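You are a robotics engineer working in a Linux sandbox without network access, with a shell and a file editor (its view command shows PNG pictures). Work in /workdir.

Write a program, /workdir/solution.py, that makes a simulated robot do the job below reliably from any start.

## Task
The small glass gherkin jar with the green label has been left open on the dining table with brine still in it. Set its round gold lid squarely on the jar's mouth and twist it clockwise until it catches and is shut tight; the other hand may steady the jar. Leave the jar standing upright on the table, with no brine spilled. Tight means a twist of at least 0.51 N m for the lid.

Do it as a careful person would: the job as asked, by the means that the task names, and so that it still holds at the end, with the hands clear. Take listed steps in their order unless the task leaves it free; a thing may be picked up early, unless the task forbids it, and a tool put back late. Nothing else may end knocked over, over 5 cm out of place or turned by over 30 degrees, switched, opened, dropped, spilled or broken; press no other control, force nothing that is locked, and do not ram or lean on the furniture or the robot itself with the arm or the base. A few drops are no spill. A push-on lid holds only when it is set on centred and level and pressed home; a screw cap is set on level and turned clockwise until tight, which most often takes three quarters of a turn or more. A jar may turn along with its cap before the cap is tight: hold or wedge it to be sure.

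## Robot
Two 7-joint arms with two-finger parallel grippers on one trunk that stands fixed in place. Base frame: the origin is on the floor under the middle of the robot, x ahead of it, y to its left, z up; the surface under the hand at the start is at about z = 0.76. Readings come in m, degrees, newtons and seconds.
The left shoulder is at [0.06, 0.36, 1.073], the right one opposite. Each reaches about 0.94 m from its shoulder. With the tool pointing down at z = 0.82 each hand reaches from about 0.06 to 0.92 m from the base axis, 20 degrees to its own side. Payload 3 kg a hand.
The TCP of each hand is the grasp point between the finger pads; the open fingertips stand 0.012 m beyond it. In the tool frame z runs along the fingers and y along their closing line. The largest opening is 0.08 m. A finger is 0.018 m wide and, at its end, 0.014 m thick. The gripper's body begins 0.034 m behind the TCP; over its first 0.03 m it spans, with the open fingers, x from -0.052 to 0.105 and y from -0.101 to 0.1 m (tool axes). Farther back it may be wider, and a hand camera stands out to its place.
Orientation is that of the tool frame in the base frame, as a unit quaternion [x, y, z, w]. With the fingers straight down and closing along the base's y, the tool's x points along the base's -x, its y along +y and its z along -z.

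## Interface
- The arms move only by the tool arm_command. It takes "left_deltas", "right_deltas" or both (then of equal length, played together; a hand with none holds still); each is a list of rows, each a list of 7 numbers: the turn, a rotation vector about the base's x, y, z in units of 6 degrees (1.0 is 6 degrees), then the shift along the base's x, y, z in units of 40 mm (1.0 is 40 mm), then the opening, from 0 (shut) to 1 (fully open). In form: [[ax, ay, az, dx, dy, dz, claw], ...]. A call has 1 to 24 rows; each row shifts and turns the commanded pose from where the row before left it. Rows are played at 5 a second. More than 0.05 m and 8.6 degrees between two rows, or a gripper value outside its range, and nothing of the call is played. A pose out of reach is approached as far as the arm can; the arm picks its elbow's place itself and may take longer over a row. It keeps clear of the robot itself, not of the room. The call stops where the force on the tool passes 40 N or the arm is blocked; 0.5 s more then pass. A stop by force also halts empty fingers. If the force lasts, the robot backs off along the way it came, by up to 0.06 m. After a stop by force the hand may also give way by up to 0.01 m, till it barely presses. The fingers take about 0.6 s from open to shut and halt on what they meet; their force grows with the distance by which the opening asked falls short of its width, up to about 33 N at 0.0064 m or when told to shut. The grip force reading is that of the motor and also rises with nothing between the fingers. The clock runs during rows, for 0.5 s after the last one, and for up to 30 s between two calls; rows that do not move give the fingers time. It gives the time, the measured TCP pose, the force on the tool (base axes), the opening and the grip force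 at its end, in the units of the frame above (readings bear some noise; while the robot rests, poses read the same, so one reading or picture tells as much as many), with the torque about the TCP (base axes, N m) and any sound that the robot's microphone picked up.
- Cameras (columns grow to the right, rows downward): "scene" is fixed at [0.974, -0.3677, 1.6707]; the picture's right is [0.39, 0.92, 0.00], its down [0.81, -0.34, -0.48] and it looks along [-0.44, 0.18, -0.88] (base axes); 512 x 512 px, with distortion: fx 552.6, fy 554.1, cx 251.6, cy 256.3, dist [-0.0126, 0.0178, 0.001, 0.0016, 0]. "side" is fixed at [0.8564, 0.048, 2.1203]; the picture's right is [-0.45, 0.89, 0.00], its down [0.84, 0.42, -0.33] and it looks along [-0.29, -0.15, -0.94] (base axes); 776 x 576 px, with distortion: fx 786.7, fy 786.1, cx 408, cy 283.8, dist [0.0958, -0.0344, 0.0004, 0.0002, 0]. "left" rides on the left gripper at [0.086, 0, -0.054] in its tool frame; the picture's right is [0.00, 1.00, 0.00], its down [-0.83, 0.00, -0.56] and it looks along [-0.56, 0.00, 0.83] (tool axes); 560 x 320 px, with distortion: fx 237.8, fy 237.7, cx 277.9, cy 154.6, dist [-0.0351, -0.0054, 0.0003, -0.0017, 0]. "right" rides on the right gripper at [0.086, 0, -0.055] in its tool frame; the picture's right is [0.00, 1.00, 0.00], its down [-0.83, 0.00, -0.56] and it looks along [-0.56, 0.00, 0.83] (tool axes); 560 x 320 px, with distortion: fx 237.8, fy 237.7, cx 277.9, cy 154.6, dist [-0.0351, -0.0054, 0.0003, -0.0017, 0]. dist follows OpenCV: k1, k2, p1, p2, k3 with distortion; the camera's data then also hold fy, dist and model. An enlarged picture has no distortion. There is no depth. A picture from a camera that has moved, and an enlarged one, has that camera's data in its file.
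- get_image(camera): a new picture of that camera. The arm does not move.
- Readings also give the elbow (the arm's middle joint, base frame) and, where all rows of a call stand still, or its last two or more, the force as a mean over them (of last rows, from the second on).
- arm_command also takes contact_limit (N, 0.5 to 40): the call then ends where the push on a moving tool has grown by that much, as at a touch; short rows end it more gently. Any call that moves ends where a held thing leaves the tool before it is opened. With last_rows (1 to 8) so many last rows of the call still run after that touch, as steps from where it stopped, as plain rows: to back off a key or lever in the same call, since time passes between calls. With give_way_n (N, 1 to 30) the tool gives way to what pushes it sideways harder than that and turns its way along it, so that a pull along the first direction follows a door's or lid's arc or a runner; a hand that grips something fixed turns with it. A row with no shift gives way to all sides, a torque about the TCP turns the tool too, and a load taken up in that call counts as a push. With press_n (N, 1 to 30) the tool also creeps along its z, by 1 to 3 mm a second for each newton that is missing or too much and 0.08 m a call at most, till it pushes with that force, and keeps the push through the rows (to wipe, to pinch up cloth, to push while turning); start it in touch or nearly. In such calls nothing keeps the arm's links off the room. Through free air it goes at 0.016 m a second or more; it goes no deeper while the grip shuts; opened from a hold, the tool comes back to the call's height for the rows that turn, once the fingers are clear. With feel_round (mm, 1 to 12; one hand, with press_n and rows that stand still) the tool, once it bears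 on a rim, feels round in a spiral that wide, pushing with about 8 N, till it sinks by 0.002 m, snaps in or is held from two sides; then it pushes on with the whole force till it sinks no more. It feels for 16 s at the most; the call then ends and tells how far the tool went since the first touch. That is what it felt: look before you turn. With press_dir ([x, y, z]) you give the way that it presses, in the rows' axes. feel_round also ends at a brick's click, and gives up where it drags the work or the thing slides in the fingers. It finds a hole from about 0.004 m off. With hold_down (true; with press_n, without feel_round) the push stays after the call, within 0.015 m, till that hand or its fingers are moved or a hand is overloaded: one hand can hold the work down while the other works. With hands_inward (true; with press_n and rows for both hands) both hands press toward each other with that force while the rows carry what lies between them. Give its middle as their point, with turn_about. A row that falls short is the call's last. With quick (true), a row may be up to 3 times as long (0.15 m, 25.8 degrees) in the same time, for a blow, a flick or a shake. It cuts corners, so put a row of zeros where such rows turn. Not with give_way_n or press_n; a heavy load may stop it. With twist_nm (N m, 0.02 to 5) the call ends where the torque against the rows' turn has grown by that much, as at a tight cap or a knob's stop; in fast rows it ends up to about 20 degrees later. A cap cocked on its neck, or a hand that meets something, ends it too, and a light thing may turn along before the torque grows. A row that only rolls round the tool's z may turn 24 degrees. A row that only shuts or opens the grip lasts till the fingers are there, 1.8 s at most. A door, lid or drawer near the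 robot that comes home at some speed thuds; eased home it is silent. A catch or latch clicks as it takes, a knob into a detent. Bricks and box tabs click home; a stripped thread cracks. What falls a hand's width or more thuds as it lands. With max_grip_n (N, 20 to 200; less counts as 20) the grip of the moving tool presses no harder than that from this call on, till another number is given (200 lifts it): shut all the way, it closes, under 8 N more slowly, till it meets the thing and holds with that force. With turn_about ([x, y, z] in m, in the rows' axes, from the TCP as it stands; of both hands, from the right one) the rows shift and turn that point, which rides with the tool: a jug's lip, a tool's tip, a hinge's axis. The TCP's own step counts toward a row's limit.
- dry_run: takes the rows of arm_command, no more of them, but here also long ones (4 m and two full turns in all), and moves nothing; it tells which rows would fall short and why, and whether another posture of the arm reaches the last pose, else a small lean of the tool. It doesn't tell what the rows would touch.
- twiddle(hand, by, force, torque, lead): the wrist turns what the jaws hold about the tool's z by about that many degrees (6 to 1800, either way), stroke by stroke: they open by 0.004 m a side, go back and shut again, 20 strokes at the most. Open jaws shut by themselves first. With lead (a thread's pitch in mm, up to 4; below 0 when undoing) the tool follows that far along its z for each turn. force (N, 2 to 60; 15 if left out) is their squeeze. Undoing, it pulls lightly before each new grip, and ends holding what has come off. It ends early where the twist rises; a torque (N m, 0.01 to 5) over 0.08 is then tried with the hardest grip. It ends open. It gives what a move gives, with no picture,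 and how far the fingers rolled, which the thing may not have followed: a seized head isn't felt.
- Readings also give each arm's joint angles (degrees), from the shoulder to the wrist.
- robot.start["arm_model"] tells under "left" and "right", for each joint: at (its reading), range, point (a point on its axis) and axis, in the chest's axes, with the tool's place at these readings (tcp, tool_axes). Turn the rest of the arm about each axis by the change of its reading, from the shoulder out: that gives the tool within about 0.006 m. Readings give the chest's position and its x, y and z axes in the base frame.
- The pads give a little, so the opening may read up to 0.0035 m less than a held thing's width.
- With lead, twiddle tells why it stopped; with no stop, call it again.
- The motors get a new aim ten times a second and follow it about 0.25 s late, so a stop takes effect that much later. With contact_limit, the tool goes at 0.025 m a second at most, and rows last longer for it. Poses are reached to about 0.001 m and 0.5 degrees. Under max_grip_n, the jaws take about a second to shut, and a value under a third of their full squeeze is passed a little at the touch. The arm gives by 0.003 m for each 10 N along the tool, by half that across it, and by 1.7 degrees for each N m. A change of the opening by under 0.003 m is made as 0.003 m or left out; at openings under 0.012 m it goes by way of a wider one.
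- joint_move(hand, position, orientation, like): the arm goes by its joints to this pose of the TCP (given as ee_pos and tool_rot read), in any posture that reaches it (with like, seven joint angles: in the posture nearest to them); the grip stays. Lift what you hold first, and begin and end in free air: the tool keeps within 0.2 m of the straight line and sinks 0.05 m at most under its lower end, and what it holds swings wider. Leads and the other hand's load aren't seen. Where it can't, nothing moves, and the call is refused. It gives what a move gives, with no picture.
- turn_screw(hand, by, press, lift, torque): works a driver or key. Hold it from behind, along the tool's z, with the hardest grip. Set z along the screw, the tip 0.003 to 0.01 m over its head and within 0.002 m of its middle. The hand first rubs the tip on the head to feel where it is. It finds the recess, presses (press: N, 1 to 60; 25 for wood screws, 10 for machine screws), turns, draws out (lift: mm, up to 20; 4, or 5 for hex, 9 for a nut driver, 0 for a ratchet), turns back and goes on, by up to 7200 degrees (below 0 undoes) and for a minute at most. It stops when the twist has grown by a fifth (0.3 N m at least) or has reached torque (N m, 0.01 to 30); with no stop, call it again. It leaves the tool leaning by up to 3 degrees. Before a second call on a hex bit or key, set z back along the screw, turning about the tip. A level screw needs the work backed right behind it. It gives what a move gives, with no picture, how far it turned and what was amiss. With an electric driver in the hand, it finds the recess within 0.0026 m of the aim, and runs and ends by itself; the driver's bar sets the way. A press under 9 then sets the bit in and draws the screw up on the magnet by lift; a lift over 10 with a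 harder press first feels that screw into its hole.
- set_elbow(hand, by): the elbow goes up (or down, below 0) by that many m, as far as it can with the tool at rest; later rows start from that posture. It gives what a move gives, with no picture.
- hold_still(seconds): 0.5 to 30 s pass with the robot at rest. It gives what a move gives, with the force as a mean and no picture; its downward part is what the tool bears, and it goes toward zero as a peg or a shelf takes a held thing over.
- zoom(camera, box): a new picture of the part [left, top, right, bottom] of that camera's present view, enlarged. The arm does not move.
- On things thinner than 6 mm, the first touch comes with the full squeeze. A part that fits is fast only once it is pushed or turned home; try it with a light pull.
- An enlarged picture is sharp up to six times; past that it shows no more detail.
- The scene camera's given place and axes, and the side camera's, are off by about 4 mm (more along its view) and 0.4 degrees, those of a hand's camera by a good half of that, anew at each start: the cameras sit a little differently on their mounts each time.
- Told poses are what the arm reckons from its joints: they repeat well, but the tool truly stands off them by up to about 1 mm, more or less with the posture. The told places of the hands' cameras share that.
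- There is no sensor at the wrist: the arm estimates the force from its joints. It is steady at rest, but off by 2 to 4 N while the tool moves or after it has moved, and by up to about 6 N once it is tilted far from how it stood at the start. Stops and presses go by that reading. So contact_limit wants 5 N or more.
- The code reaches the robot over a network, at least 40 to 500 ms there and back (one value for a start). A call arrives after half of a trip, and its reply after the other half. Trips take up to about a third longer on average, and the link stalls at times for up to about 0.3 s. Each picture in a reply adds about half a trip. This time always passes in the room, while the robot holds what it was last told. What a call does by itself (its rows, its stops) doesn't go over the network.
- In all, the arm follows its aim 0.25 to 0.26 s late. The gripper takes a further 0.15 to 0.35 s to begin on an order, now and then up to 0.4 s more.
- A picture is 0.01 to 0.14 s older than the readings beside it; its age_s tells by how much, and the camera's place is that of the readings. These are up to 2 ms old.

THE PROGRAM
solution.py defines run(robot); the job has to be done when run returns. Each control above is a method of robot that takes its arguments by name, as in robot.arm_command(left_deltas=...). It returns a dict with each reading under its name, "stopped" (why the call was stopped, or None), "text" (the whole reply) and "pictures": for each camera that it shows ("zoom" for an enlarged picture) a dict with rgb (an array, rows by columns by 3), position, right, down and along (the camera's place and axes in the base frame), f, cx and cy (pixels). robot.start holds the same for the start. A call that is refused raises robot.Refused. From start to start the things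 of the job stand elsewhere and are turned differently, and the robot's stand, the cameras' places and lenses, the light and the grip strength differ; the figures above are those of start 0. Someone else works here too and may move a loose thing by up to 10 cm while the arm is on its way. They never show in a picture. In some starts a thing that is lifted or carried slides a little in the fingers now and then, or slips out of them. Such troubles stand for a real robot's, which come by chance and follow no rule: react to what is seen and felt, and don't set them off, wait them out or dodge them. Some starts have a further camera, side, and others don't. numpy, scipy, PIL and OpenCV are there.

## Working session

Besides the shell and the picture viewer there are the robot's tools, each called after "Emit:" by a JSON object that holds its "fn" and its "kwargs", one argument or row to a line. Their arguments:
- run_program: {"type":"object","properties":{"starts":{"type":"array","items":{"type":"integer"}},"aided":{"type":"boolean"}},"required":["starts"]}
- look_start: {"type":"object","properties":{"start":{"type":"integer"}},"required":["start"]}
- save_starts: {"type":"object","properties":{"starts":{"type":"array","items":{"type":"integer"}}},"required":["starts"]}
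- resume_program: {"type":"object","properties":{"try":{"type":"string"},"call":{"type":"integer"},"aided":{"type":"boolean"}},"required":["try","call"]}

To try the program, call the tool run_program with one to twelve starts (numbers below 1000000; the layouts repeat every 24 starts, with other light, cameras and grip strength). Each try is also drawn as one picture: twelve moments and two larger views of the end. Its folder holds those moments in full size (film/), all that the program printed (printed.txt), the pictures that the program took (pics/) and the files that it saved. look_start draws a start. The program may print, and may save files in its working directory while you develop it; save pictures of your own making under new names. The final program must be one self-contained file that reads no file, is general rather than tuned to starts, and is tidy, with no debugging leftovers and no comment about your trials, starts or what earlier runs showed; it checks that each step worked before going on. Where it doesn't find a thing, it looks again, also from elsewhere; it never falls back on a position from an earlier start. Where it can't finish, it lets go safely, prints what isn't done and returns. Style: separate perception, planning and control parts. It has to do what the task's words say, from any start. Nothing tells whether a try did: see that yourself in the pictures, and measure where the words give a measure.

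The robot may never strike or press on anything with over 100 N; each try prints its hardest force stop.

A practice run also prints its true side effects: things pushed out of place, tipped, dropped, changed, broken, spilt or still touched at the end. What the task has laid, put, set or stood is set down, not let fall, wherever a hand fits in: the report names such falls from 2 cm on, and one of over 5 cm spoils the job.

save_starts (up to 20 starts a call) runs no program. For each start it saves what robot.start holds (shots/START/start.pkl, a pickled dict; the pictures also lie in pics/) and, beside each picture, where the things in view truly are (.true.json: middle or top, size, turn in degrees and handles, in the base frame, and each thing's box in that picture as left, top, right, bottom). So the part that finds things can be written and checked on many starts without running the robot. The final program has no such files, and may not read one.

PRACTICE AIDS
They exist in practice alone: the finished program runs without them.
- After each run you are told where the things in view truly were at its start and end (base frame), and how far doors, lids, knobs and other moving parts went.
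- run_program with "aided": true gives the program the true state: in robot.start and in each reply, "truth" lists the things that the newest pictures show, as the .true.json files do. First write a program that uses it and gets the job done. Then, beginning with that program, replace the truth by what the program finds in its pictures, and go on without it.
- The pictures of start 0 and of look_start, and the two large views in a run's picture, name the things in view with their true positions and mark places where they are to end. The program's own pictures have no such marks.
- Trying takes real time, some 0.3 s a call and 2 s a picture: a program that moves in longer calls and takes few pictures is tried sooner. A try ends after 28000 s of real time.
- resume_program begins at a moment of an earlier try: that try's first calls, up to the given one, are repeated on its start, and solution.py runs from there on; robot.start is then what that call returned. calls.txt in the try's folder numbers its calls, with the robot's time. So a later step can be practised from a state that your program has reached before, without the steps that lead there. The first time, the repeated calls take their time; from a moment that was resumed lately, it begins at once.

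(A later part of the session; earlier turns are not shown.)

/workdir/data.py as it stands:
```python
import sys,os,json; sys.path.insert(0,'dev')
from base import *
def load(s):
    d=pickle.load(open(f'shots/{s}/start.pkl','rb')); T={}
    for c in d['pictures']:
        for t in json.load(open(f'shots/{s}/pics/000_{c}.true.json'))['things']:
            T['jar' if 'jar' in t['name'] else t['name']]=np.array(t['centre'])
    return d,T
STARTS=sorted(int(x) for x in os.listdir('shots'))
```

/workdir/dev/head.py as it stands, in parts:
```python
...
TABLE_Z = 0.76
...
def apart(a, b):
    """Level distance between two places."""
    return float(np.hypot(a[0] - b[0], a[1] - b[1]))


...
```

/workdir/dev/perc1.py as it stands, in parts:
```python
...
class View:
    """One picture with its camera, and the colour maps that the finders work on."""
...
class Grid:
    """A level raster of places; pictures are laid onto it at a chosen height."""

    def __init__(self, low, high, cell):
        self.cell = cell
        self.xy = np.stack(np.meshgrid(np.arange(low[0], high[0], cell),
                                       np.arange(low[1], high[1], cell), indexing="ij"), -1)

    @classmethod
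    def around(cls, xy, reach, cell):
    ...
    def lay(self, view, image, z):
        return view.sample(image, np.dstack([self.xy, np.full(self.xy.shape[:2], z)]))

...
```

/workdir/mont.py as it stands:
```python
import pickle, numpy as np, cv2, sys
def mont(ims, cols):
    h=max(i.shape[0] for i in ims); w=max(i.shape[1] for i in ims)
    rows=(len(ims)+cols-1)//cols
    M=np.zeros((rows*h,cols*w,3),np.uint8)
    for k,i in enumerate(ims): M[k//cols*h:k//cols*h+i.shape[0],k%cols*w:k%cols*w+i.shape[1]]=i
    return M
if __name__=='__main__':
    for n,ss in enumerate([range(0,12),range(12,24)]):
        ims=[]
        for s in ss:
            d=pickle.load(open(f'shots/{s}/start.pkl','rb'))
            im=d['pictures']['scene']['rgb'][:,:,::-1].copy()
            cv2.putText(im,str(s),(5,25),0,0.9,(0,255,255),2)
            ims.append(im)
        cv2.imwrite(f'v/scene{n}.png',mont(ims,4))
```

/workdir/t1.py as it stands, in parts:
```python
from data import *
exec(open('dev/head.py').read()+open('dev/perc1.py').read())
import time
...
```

View /workdir/v/a.png

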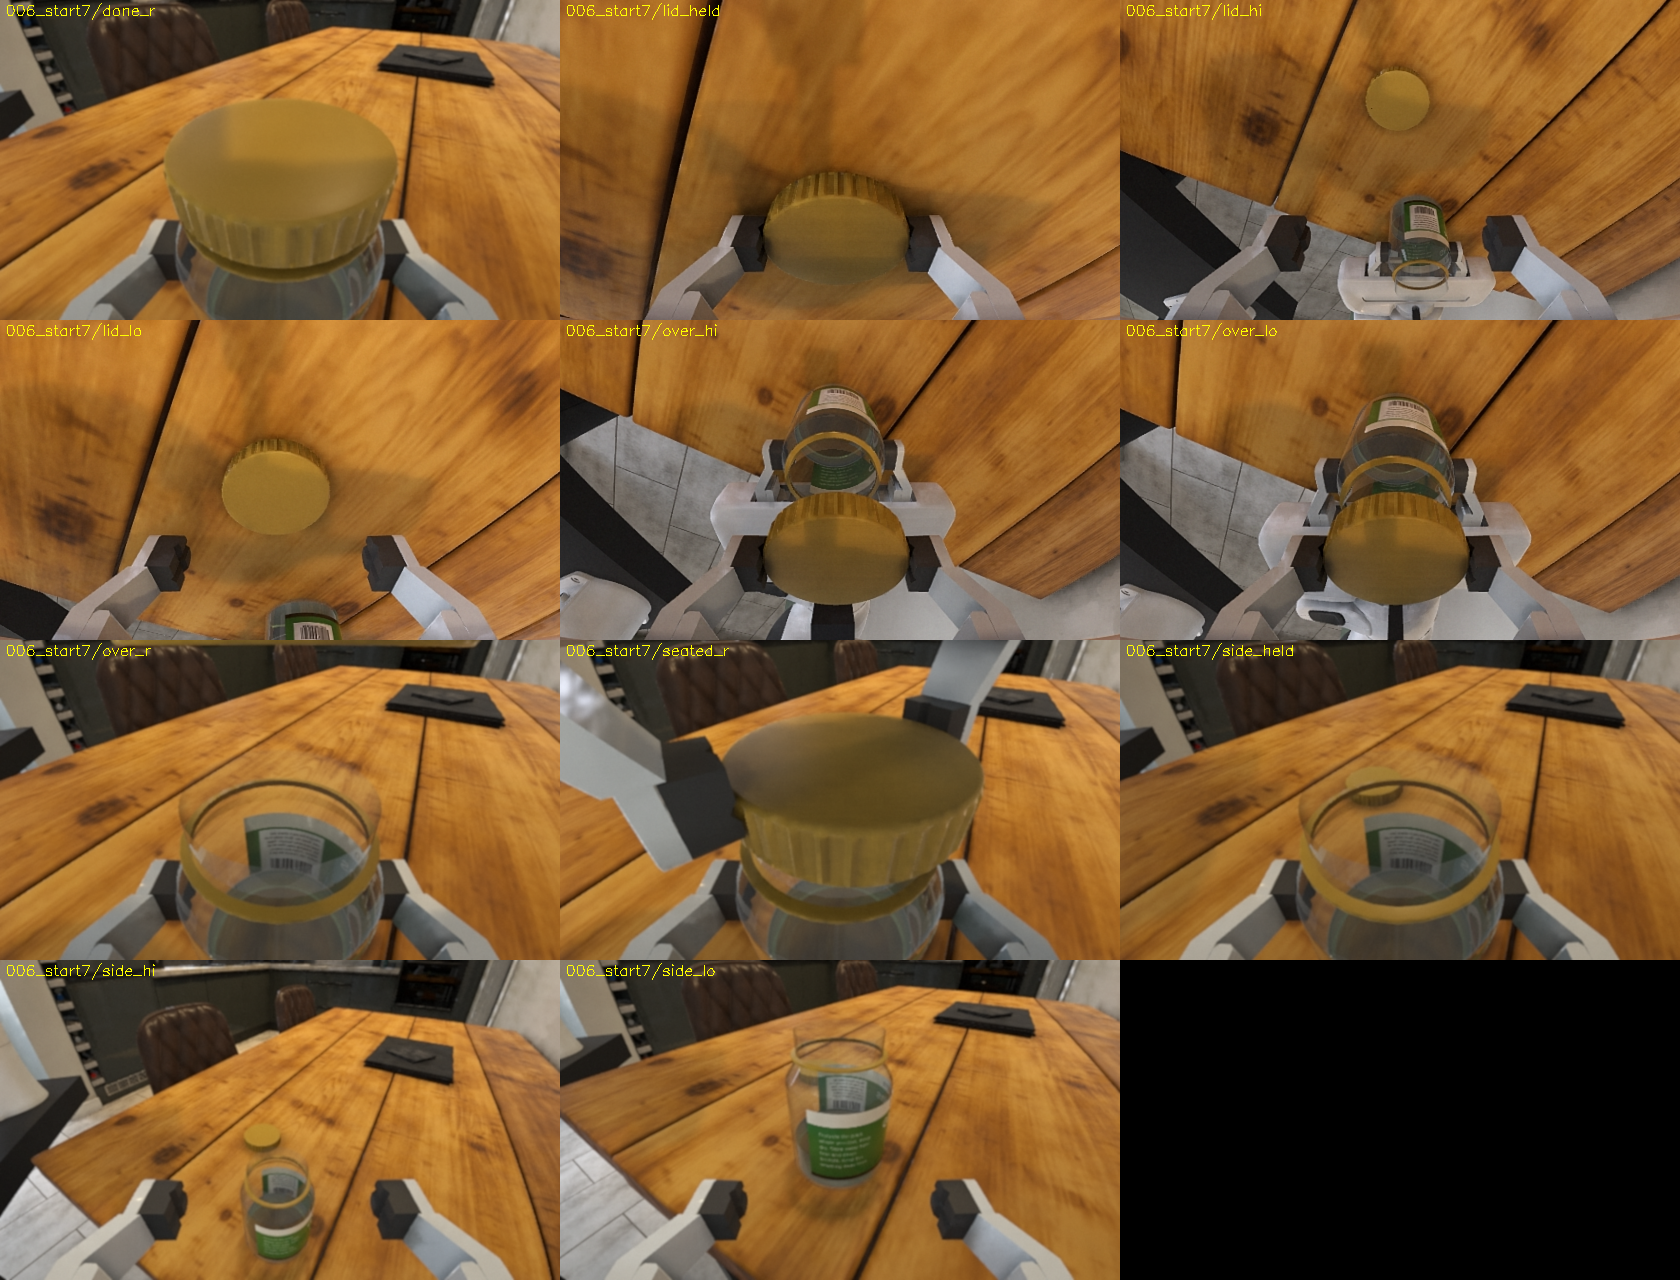

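View /workdir/v/b.png

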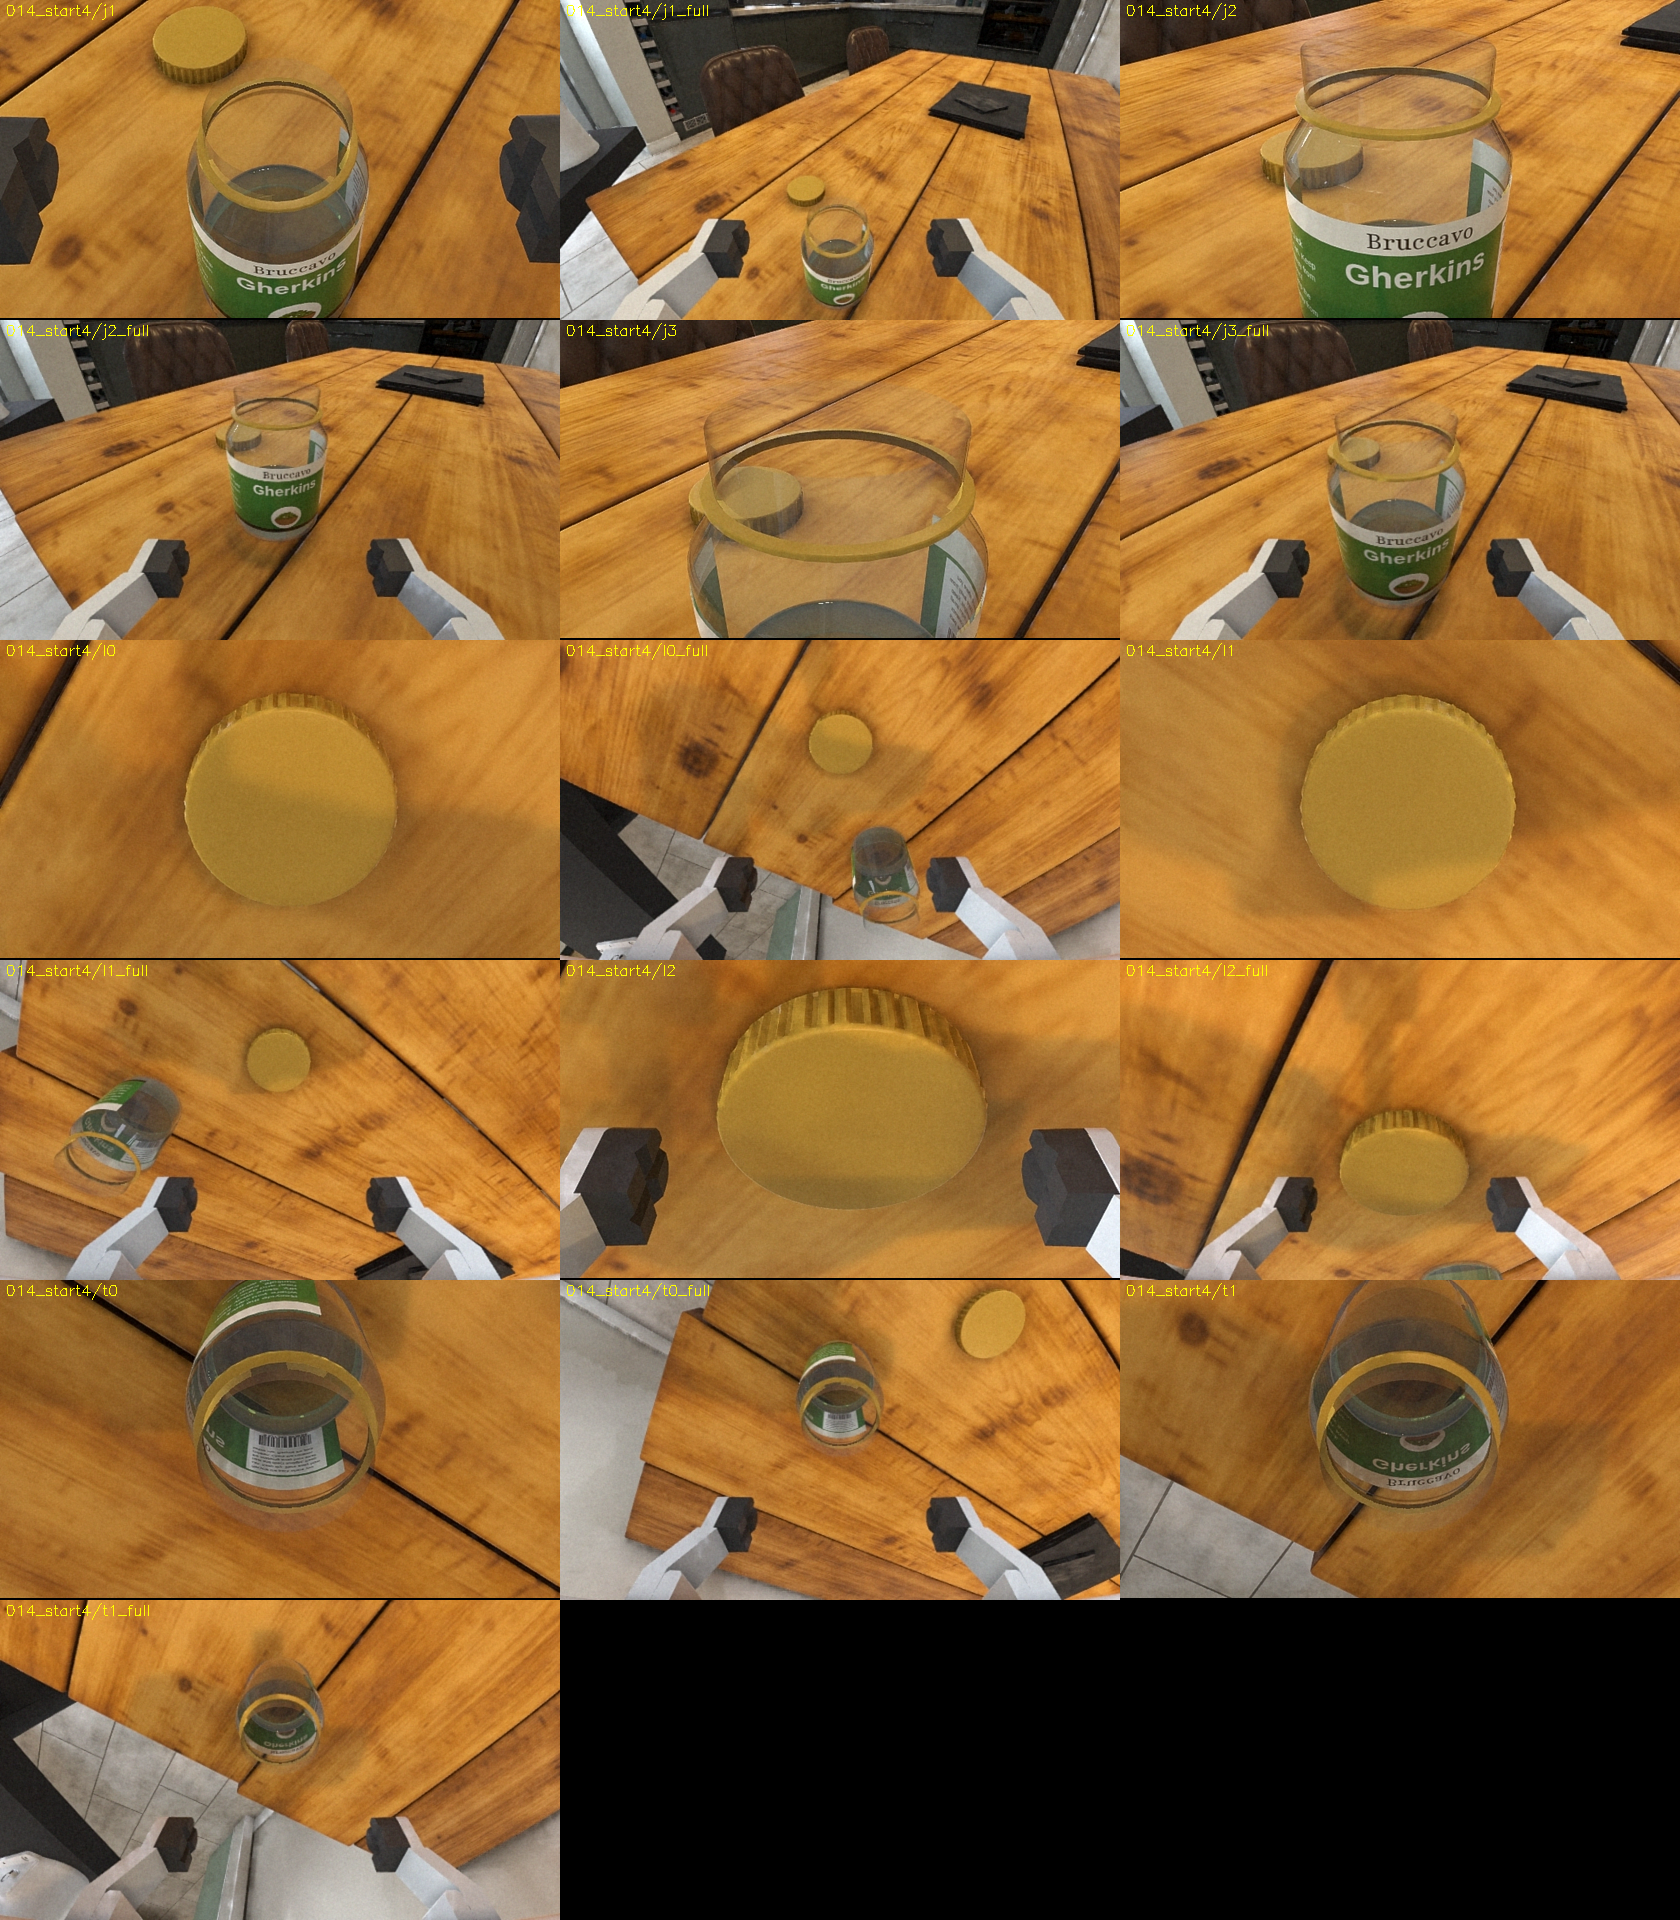

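```bash
cd /workdir; cat k2.py; cat dev/kin.py; cat > t2.py <<'E'
from data import *
from mont import mont
exec(open('dev/head.py').read()+open('dev/perc1.py').read())
G=Grid((0.15,-0.8),(1.2,0.65),0.004)
ims=[]
for s in range(24):
    d,T=load(s)
    V={c:View(p) for c,p in d['pictures'].items()}
    W=np.array([G.lay(v,v.wood,TABLE_Z) for v in V.values()])
    rgb=G.lay(V['scene'],V['scene'].rgb,TABLE_Z); rgb=np.nan_to_num(rgb).astype(np.uint8)[:,:,::-1].copy()
    m=(np.nan_to_num(W).max(0)>0.5).astype(np.uint8)
    m=cv2.morphologyEx(m,cv2.MORPH_OPEN,np.ones((7,7),np.uint8))
    m2=cv2.morphologyEx(m,cv2.MORPH_CLOSE,np.ones((7,7),np.uint8))
    n,l,st,_=cv2.connectedComponentsWithStats(m2); k=1+np.argmax(st[1:,4]); 
    pts=np.argwhere(l==k)[:,::-1].astype(np.int32)
    h=cv2.approxPolyDP(cv2.convexHull(pts),3,True)
    rgb[m>0]=rgb[m>0]//2+np.array([0,60,60],np.uint8)
    cv2.polylines(rgb,[h],True,(255,0,0),1)
    px=lambda p:(int((p[1]+0.8)/0.004),int((p[0]-0.15)/0.004))
    cv2.circle(rgb,px(T['jar']),9,(0,255,0),2); cv2.circle(rgb,px(T['lid']),8,(0,255,255),2); cv2.circle(rgb,px((0.6,-0.03)),3,(0,0,255),-1)
    rgb=rgb[::-1,::-1].copy(); cv2.putText(rgb,str(s),(5,20),0,0.7,(255,255,255),2); ims.append(rgb)
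    print(s,T['jar'][:2],T['lid'][:2],round(apart(T['jar'],T['lid']),3),list(V))
cv2.imwrite('v/a.png',mont(ims,5))
E
python3 t2.py
```

```text
import sys; sys.path.insert(0,'dev')
from base import *; from kin import *
d=pickle.load(open('shots/0/start.pkl','rb'))
A=Arm(d,'right'); L=Arm(d,'left')
def spheres(A,q):
    p,R,P,X=A.fk(q); S=[]
    for t in(-.06,.06): S.append((P[3]+t*X[3],.06,'elbow'))
    for t in (0,.1,.2): S.append((P[4]-X[5]*.085-X[4]*t,.045,'bridge'))
    S+=[(P[4],.06,'wrist'),(p-R[:,2]*.207,.055,'w2'),(p-R[:,2]*.24,.05,'w3')]
    for y in(-.08,.08): S+=[(p+R@[0,y,-.058],.025,'body'),(p+R@[0,y,-.115],.028,'body')]
    S+=[(p+R@[.092,0,-.068],.02,'cam'),(p+R@[-.035,0,-.065],.022,'box')]
    return S
def wall(A,q): return min((c[1]-r+0.52,n) for c,r,n in spheres(A,q))
def tab(A,q): return min((c[2]-r-0.76,n) for c,r,n in spheres(A,q))
def marg(A,q): return np.minimum(q-A.rng[:,0],A.rng[:,1]-q).min()
def path(A,q0,q1):
    qs=[q0+(q1-q0)*t for t in np.linspace(0,1,21)]
    return 'wall %.3f %s'%min(wall(A,q) for q in qs),'minz %.3f'%min(A.fk(q)[0][2] for q in qs),'low %.3f %s'%min(tab(A,q) for q in qs)
if __name__=='__main__':
  print('fail case',wall(A,np.array([-15.8, 22.2, 11.4, 119.5, -44.8, 43.0, 113.6])))
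  qp=A.ik(np.array([0.45,-0.26,1.08]),down(0),[10,-15,0,135,0,60,10]); print('park',qp.round(),wall(A,qp))
  print('park left',L.ik(np.array([0.42,0.30,1.08]),down(0),[10,-15,0,135,0,60,10]).round())
  for head,pitch in[(-90,45),(-75,45),(-60,45),(-75,40),(-60,35),(-60,30),(-75,55)]:
    R=side(head,pitch); z=R.apply(Z); g=np.array([0.641,-0.463,0.867])
    for j1 in (10,35):
        q=A.ik(g-0.11*z,R,[j1,20,-j1/2,120,-60,70,-60])
        if q is None: continue
        q2=A.ik(g,R,q); q3=q2
        for t in np.linspace(0,1,8)[1:]: q3=A.ik(g+t*(np.array([0.6,-0.03,0.89])-g),R,q3)
        print(head,pitch,q.round(),q2.round(),'%.3f %s'%wall(A,q2),'m%.0f'%marg(A,q2),q3.round(),path(A,qp,q))
  for xy in[(0.6,-0.03),(0.58,-0.1),(0.66,-0.05),(0.55,0.1)]:
    for H in (70,80):
      for j1 in(0,15,30):
        R=side(H); g=np.r_[xy,0.822]; q=A.ik(g-0.09*uv(H)+0.13*Z,R,[j1,25,-j1*0.7+10,130,105,85,20]); q2=A.ik(g-0.09*uv(H),R,q); q3=A.ik(g,R,q2)
        if xy[0]==0.6 or (j1==15 and H==80): print(xy,H,q.round(),q3.round(),'%.3f %s'%wall(A,q2),'%.3f %s'%tab(A,q3),path(A,qp,q))
import numpy as np
from scipy.spatial.transform import Rotation as Rot
def rodr(a,t):
    K=np.array([[0,-a[2],a[1]],[a[2],0,-a[0]],[-a[1],a[0],0]])
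    return np.eye(3)+np.sin(t)*K+(1-np.cos(t))*K@K
class Arm:
    def __init__(s,start,h):
        m=start['arm_model'][h]; s.c=np.array(start['chest position'])
        s.at=np.array(m['at']); s.rng=np.array(m['range']); s.pt=np.array(m['point'])+s.c; s.ax=np.array(m['axis']); s.ax/=np.linalg.norm(s.ax,axis=1)[:,None]
        s.tcp=np.array(m['tcp'])+s.c; s.R0=Rot.from_matrix(np.array(m['tool_axes']).T).as_matrix()
    def fk(s,q):
        R=np.eye(3); t=np.zeros(3); P=[];A=[]
        for i in range(7):
            P.append(R@s.pt[i]+t); A.append(R@s.ax[i])
            Ri=rodr(s.ax[i],np.radians(q[i]-s.at[i]))
            t=t+R@(s.pt[i]-Ri@s.pt[i]); R=R@Ri
        return R@s.tcp+t,R@s.R0,np.array(P),np.array(A)
    def ik(s,p,R,q0,margin=3,it=60):
        q=np.array(q0,float); R=R.as_matrix(); lo,hi=s.rng[:,0]+margin,s.rng[:,1]-margin
        for _ in range(it):
            pp,RR,P,A=s.fk(q)
            e=np.r_[p-pp,0.3*Rot.from_matrix(R@RR.T).as_rotvec()]
            if np.linalg.norm(e)<3e-4: return q
            J=np.r_[np.cross(A,pp-P).T,0.3*A.T]
            dq=J.T@np.linalg.solve(J@J.T+1e-4*np.eye(6),e)
            blk=((q<=lo)&(dq<0))|((q>=hi)&(dq>0))
            if blk.any():
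                J[:,blk]=0; dq=J.T@np.linalg.solve(J@J.T+1e-4*np.eye(6),e)
            dq=np.degrees(dq); dq*=min(1,20/max(1e-9,np.abs(dq).max()))
            q=np.clip(q+dq,lo,hi)
        return None
0 [ 0.641 -0.463] [0.57 0.11] 0.577 ['scene', 'right', 'left', 'side']
1 [ 0.626 -0.518] [0.47 0.01] 0.551 ['scene', 'right', 'left', 'side']
2 [ 0.765 -0.115] [0.608 0.057] 0.233 ['scene', 'right', 'left', 'side']
3 [ 0.634 -0.182] [0.573 0.092] 0.281 ['scene', 'right', 'left', 'side']
4 [ 0.634 -0.024] [0.608 0.128] 0.154 ['scene', 'right', 'left', 'side']
5 [ 0.784 -0.162] [0.608 0.057] 0.281 ['scene', 'right', 'left', 'side']
6 [ 0.572 -0.092] [0.643 0.021] 0.133 ['scene', 'right', 'left', 'side']
7 [ 0.59  -0.109] [0.608 0.057] 0.167 ['scene', 'right', 'left', 'side']
8 [ 0.676 -0.253] [0.608 0.057] 0.317 ['scene', 'right', 'left', 'side']
9 [0.793 0.113] [0.608 0.057] 0.193 ['scene', 'right', 'left', 'side']
10 [ 0.747 -0.135] [0.608 0.198] 0.361 ['scene', 'right', 'left', 'side']
11 [ 0.723 -0.254] [0.679 0.057] 0.314 ['scene', 'right', 'left', 'side']
12 [ 0.714 -0.303] [0.608 0.057] 0.375 ['scene', 'right', 'left', 'side']
13 [ 0.655 -0.13 ] [0.643 0.092] 0.222 ['scene', 'right', 'left', 'side']
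14 [ 0.751 -0.098] [0.573 0.092] 0.26 ['scene', 'right', 'left', 'side']
15 [ 0.545 -0.101] [0.643 0.021] 0.156 ['scene', 'right', 'left', 'side']
16 [ 0.775 -0.041] [0.643 0.021] 0.146 ['scene', 'right', 'left', 'side']
17 [ 0.655 -0.164] [0.643 0.092] 0.256 ['scene', 'right', 'left', 'side']
18 [ 0.728 -0.097] [0.679 0.057] 0.162 ['scene', 'right', 'left']
19 [ 0.732 -0.179] [0.573 0.092] 0.314 ['scene', 'right', 'left', 'side']
20 [ 0.792 -0.116] [0.47 0.11] 0.393 ['scene', 'right', 'left', 'side']
21 [ 0.73  -0.128] [0.573 0.092] 0.27 ['scene', 'right', 'left']
22 [ 0.639 -0.269] [0.67 0.11] 0.38 ['scene', 'right', 'left']
23 [0.865 0.055] [0.643 0.021] 0.225 ['scene', 'right', 'left']
```

View /workdir/v/a.png

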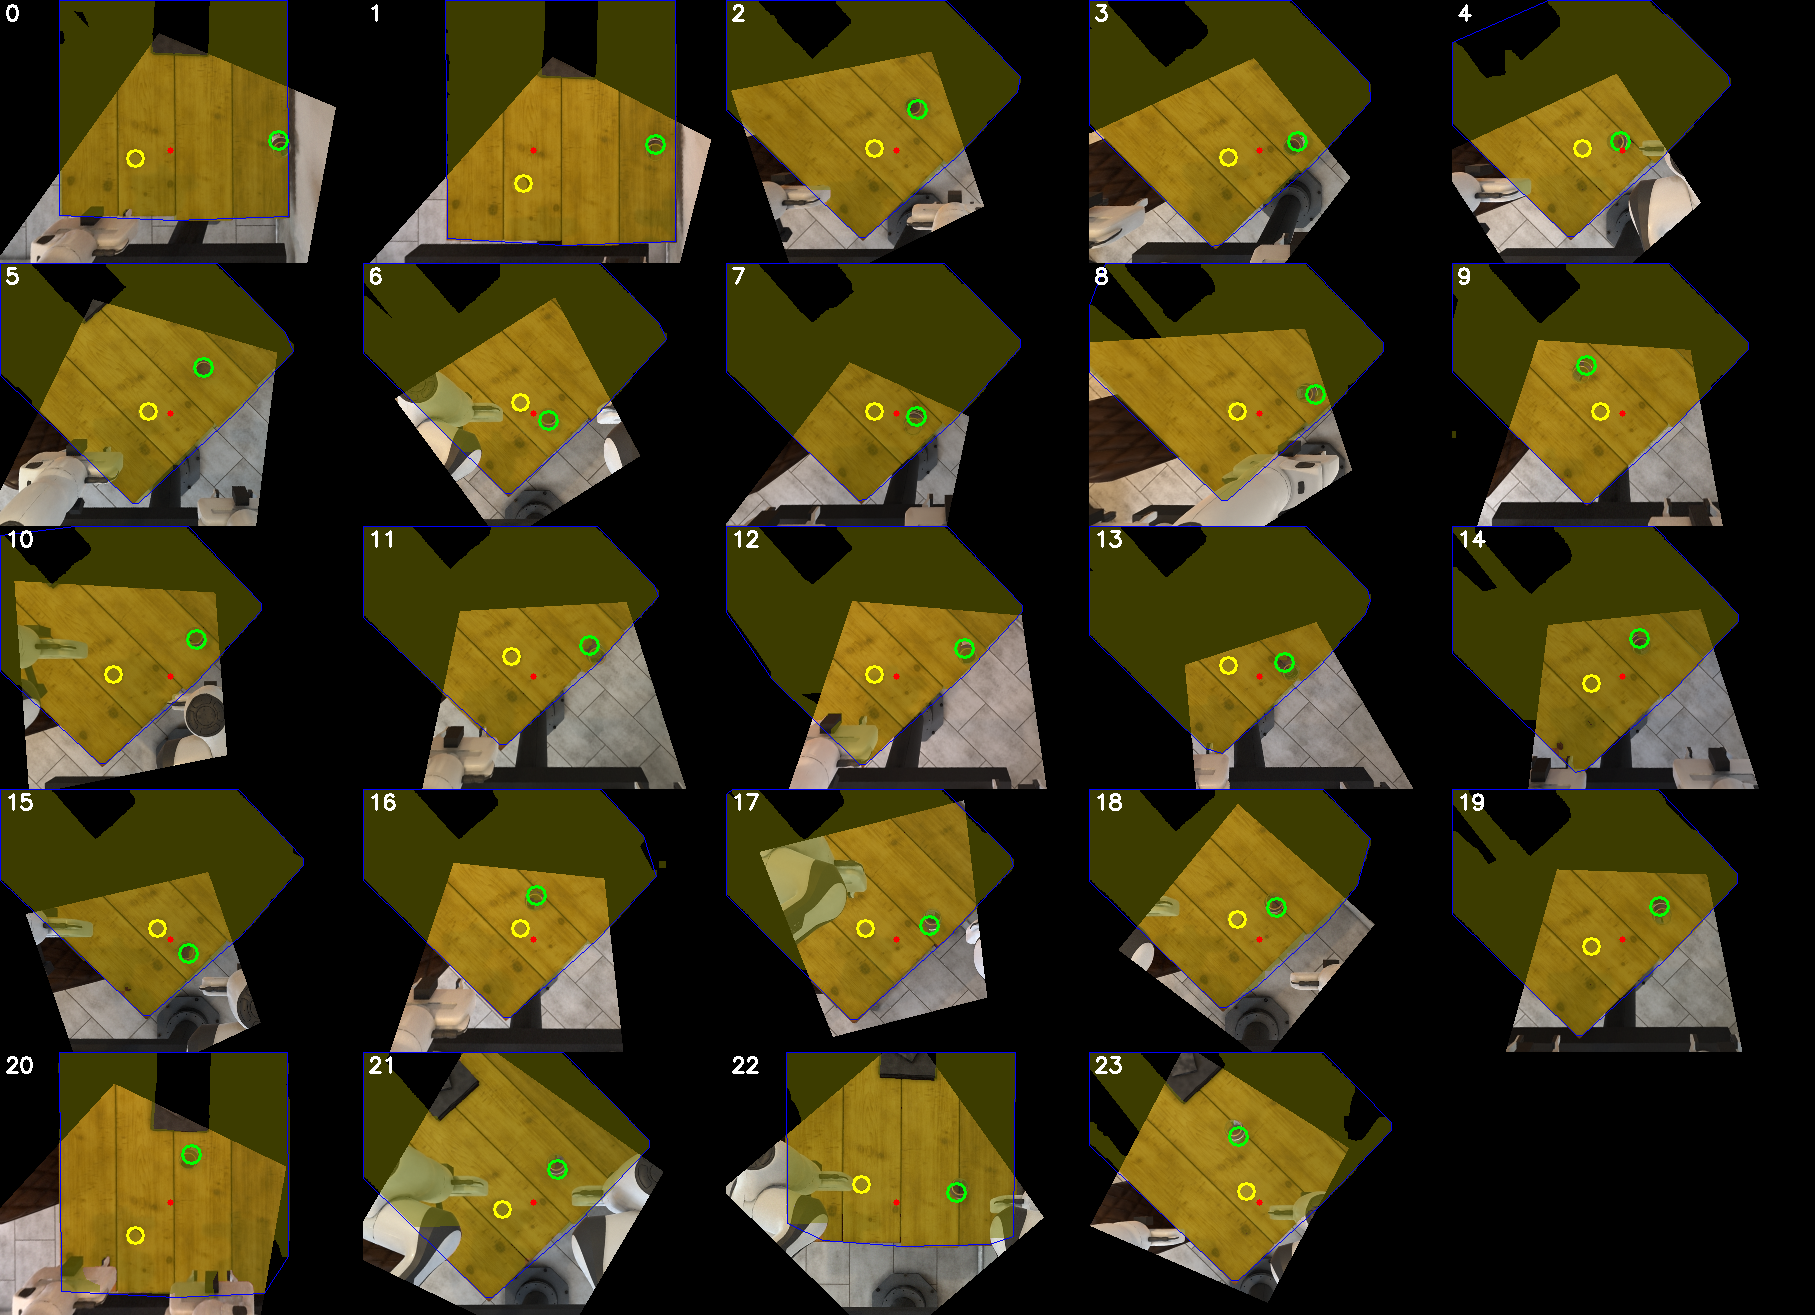

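```bash
cd /workdir; cat dev/e9.py | head -60; cat runs/013_start2/printed.txt | cut -c1-250 | tail -30; python3 - <<'E'
from data import *
d,T=load(0); print(d['arm_model']['left']['range'],d['arm_model']['right']['range']); print([k for k in d])
for s in range(0,40,3):
    d,T=load(s); print(s,d['left_ee_pos'],d['left_tool_rot'],d['right_ee_pos'],d['right_tool_rot'],d['chest position'])
E
grep -rh "stop " runs/*/printed.txt | sed 's/.*stop //' | cut -c1-160 | sed 's/[0-9.]\+/N/g' | sort | uniq -c | sort -rn | head -20
```

```text
def zoom_on(b,h,P,half,name):
    v=View(b.pic(h,name+'_full')); c=v.project(P); r=half*v.f[0]/((P-v.o)@v.R[2])
    H,W=v.rgb.shape[:2]
    b.pic(h,name,[max(0,c[0]-r*1.75),max(0,c[1]-r),min(W,c[0]+r*1.75),min(H,c[1]+r)])
def run(robot):
    b=Bot(robot); jar=np.array(b.truth['jar']['centre']); lid=np.array(b.truth['lid']['centre']); h='right'
    b.move('left',[0.42,0.3,1.08])
    d=uv(80); g=np.r_[jar[:2],0.822]
    b.jm(h,g-0.09*d+0.13*Z,side(80),like=[10,25,0,130,105,85,20]); zoom_on(b,h,jar+0.03*Z,0.06,'j1')
    b.move(h,g-0.10*d,side(80),step=0.02); zoom_on(b,h,jar+0.02*Z,0.05,'j2')
    b.move(h,g-0.05*d,side(80),step=0.02); zoom_on(b,h,jar+0.04*Z,0.035,'j3')
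    b.move(h,g-0.10*d,side(80),step=0.02);b.move(h,g-0.10*d+0.2*Z); b.jm(h,[0.45,-0.26,1.08],down(0))
    h='left'
    for k,a in enumerate([170,80]):
        b.move(h,np.r_[jar[:2],0.95],top(a)); zoom_on(b,h,jar+0.04*Z,0.05,'t%d'%k)
    for k,a in enumerate([80,170]):
        b.move(h,np.r_[lid[:2],0.93],top(a)); zoom_on(b,h,lid,0.045,'l%d'%k)
    b.move(h,np.r_[lid[:2],0.93],top(80));b.move(h,np.r_[lid[:2],0.79],top(80)); zoom_on(b,h,lid,0.035,'l2')
    b.move(h,np.r_[lid[:2],0.93],top(80))
0/0/0 0.0549 29.7
0 ['0/0/0', '0/0/1', '0/0/0', '2/1/1', '39/7/26', '48/6/32'] [-1.7, 0.1, 2.3]
0.03 ['3/24/6', '3/24/6', '3/24/5', '3/25/7', '3/24/5', '3/24/6'] [0.0, -0.3, -1.7]
[[-164.0, 164.0], [-99.0, 99.0], [-164.0, 164.0], [6.0, 174.0], [-164.0, 164.0], [-33.0, 179.0], [-209.0, 119.0]] [[-164.0, 164.0], [-99.0, 99.0], [-164.0, 164.0], [6.0, 174.0], [-164.0, 164.0], [-33.0, 179.0], [-209.0, 119.0]]
['stopped', 'text', 'clock', 'left_ee_pos', 'left_tool_rot', 'left_contact_force', 'left_ft_torque', 'left_grip_width', 'left_grip_force', 'left_joint angles', 'left_elbow', 'right_ee_pos', 'right_tool_rot', 'right_contact_force', 'right_ft_torque', 'right_grip_width', 'right_grip_force', 'right_joint angles', 'right_elbow', 'chest position', 'chest axes', 'pictures', 'arm_model']
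0 [0.5531, 0.0287, 1.0546] [0.0, 1.0, 0.0, 0.0] [0.3915, -0.4004, 1.066] [0.0, 1.0, 0.0, 0.001] [-0.0, -0.0001, 1.0731]
3 [0.5624, 0.1708, 1.0711] [0.001, 1.0, 0.0, -0.002] [0.4697, -0.2608, 1.0579] [-0.001, 1.0, 0.0, 0.001] [-0.0001, 0.0001, 1.0729]
6 [0.5335, 0.1338, 1.0042] [-0.001, 1.0, 0.0, 0.0] [0.5071, -0.3055, 1.1079] [-0.001, 1.0, 0.0, 0.0] [-0.0001, 0.0001, 1.0731]
9 [0.4848, 0.2454, 1.0849] [-0.001, 1.0, 0.0, -0.002] [0.5749, -0.1798, 1.0706] [-0.001, 1.0, 0.0, 0.0] [-0.0001, 0.0, 1.073]
12 [0.6187, 0.0441, 1.0476] [0.0, 1.0, 0.0, 0.001] [0.5098, -0.3822, 1.1081] [0.0, 1.0, 0.0, 0.0] [-0.0001, 0.0001, 1.073]
15 [0.5938, 0.1874, 1.0714] [-0.001, 1.0, 0.0, 0.0] [0.4596, -0.2816, 1.0632] [0.0, 1.0, 0.0, 0.0] [-0.0001, 0.0, 1.073]
18 [0.6493, 0.2364, 1.1085] [-0.001, 1.0, 0.0, 0.0] [0.4748, -0.2316, 1.0493] [-0.001, 1.0, 0.0, 0.0] [-0.0001, 0.0002, 1.0729]
21 [0.5881, 0.1457, 1.0733] [-0.001, 1.0, 0.001, -0.001] [0.5589, -0.26, 1.1056] [-0.001, 1.0, 0.0, -0.001] [-0.0, 0.0001, 1.073]
24 [0.5853, -0.0158, 1.0849] [0.001, 1.0, 0.0, 0.0] [0.3536, -0.3324, 1.0577] [0.001, 1.0, 0.0, 0.0] [-0.0, 0.0, 1.073]
27 [0.6176, 0.1718, 1.0822] [0.0, 1.0, 0.0, 0.001] [0.568, -0.3948, 1.0671] [-0.001, 1.0, 0.0, 0.0] [0.0001, 0.0001, 1.0732]
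30 [0.5845, 0.2002, 1.008] [0.001, 1.0, 0.001, -0.001] [0.6089, -0.3131, 1.0776] [-0.001, 1.0, -0.001, 0.0] [0.0001, -0.0001, 1.0731]
33 [0.4821, 0.3207, 1.0965] [-0.002, 1.0, -0.001, 0.0] [0.5437, -0.1082, 1.0465] [-0.001, 1.0, 0.0, 0.0] [0.0001, -0.0001, 1.0731]
36 [0.6585, 0.0363, 1.0199] [-0.001, 1.0, 0.0, 0.0] [0.5533, -0.3891, 1.0236] [-0.001, 1.0, 0.0, 0.0] [-0.0, 0.0, 1.0731]
39 [0.5531, 0.2165, 1.0845] [-0.001, 1.0, 0.0, 0.0] [0.5741, -0.3536, 1.0356] [-0.001, 1.0, 0.0, 0.0] [-0.0001, 0.0001, 1.0731]
     43 None
      1 stopped in row N (left hand): the force on the tool changed by as much as was asked; the commanded pose now lies on the row's line, as far along as the tool got
      1 stopped (right hand): the arm was blocked (hand on something outside); the commanded pose is now the measured one
```

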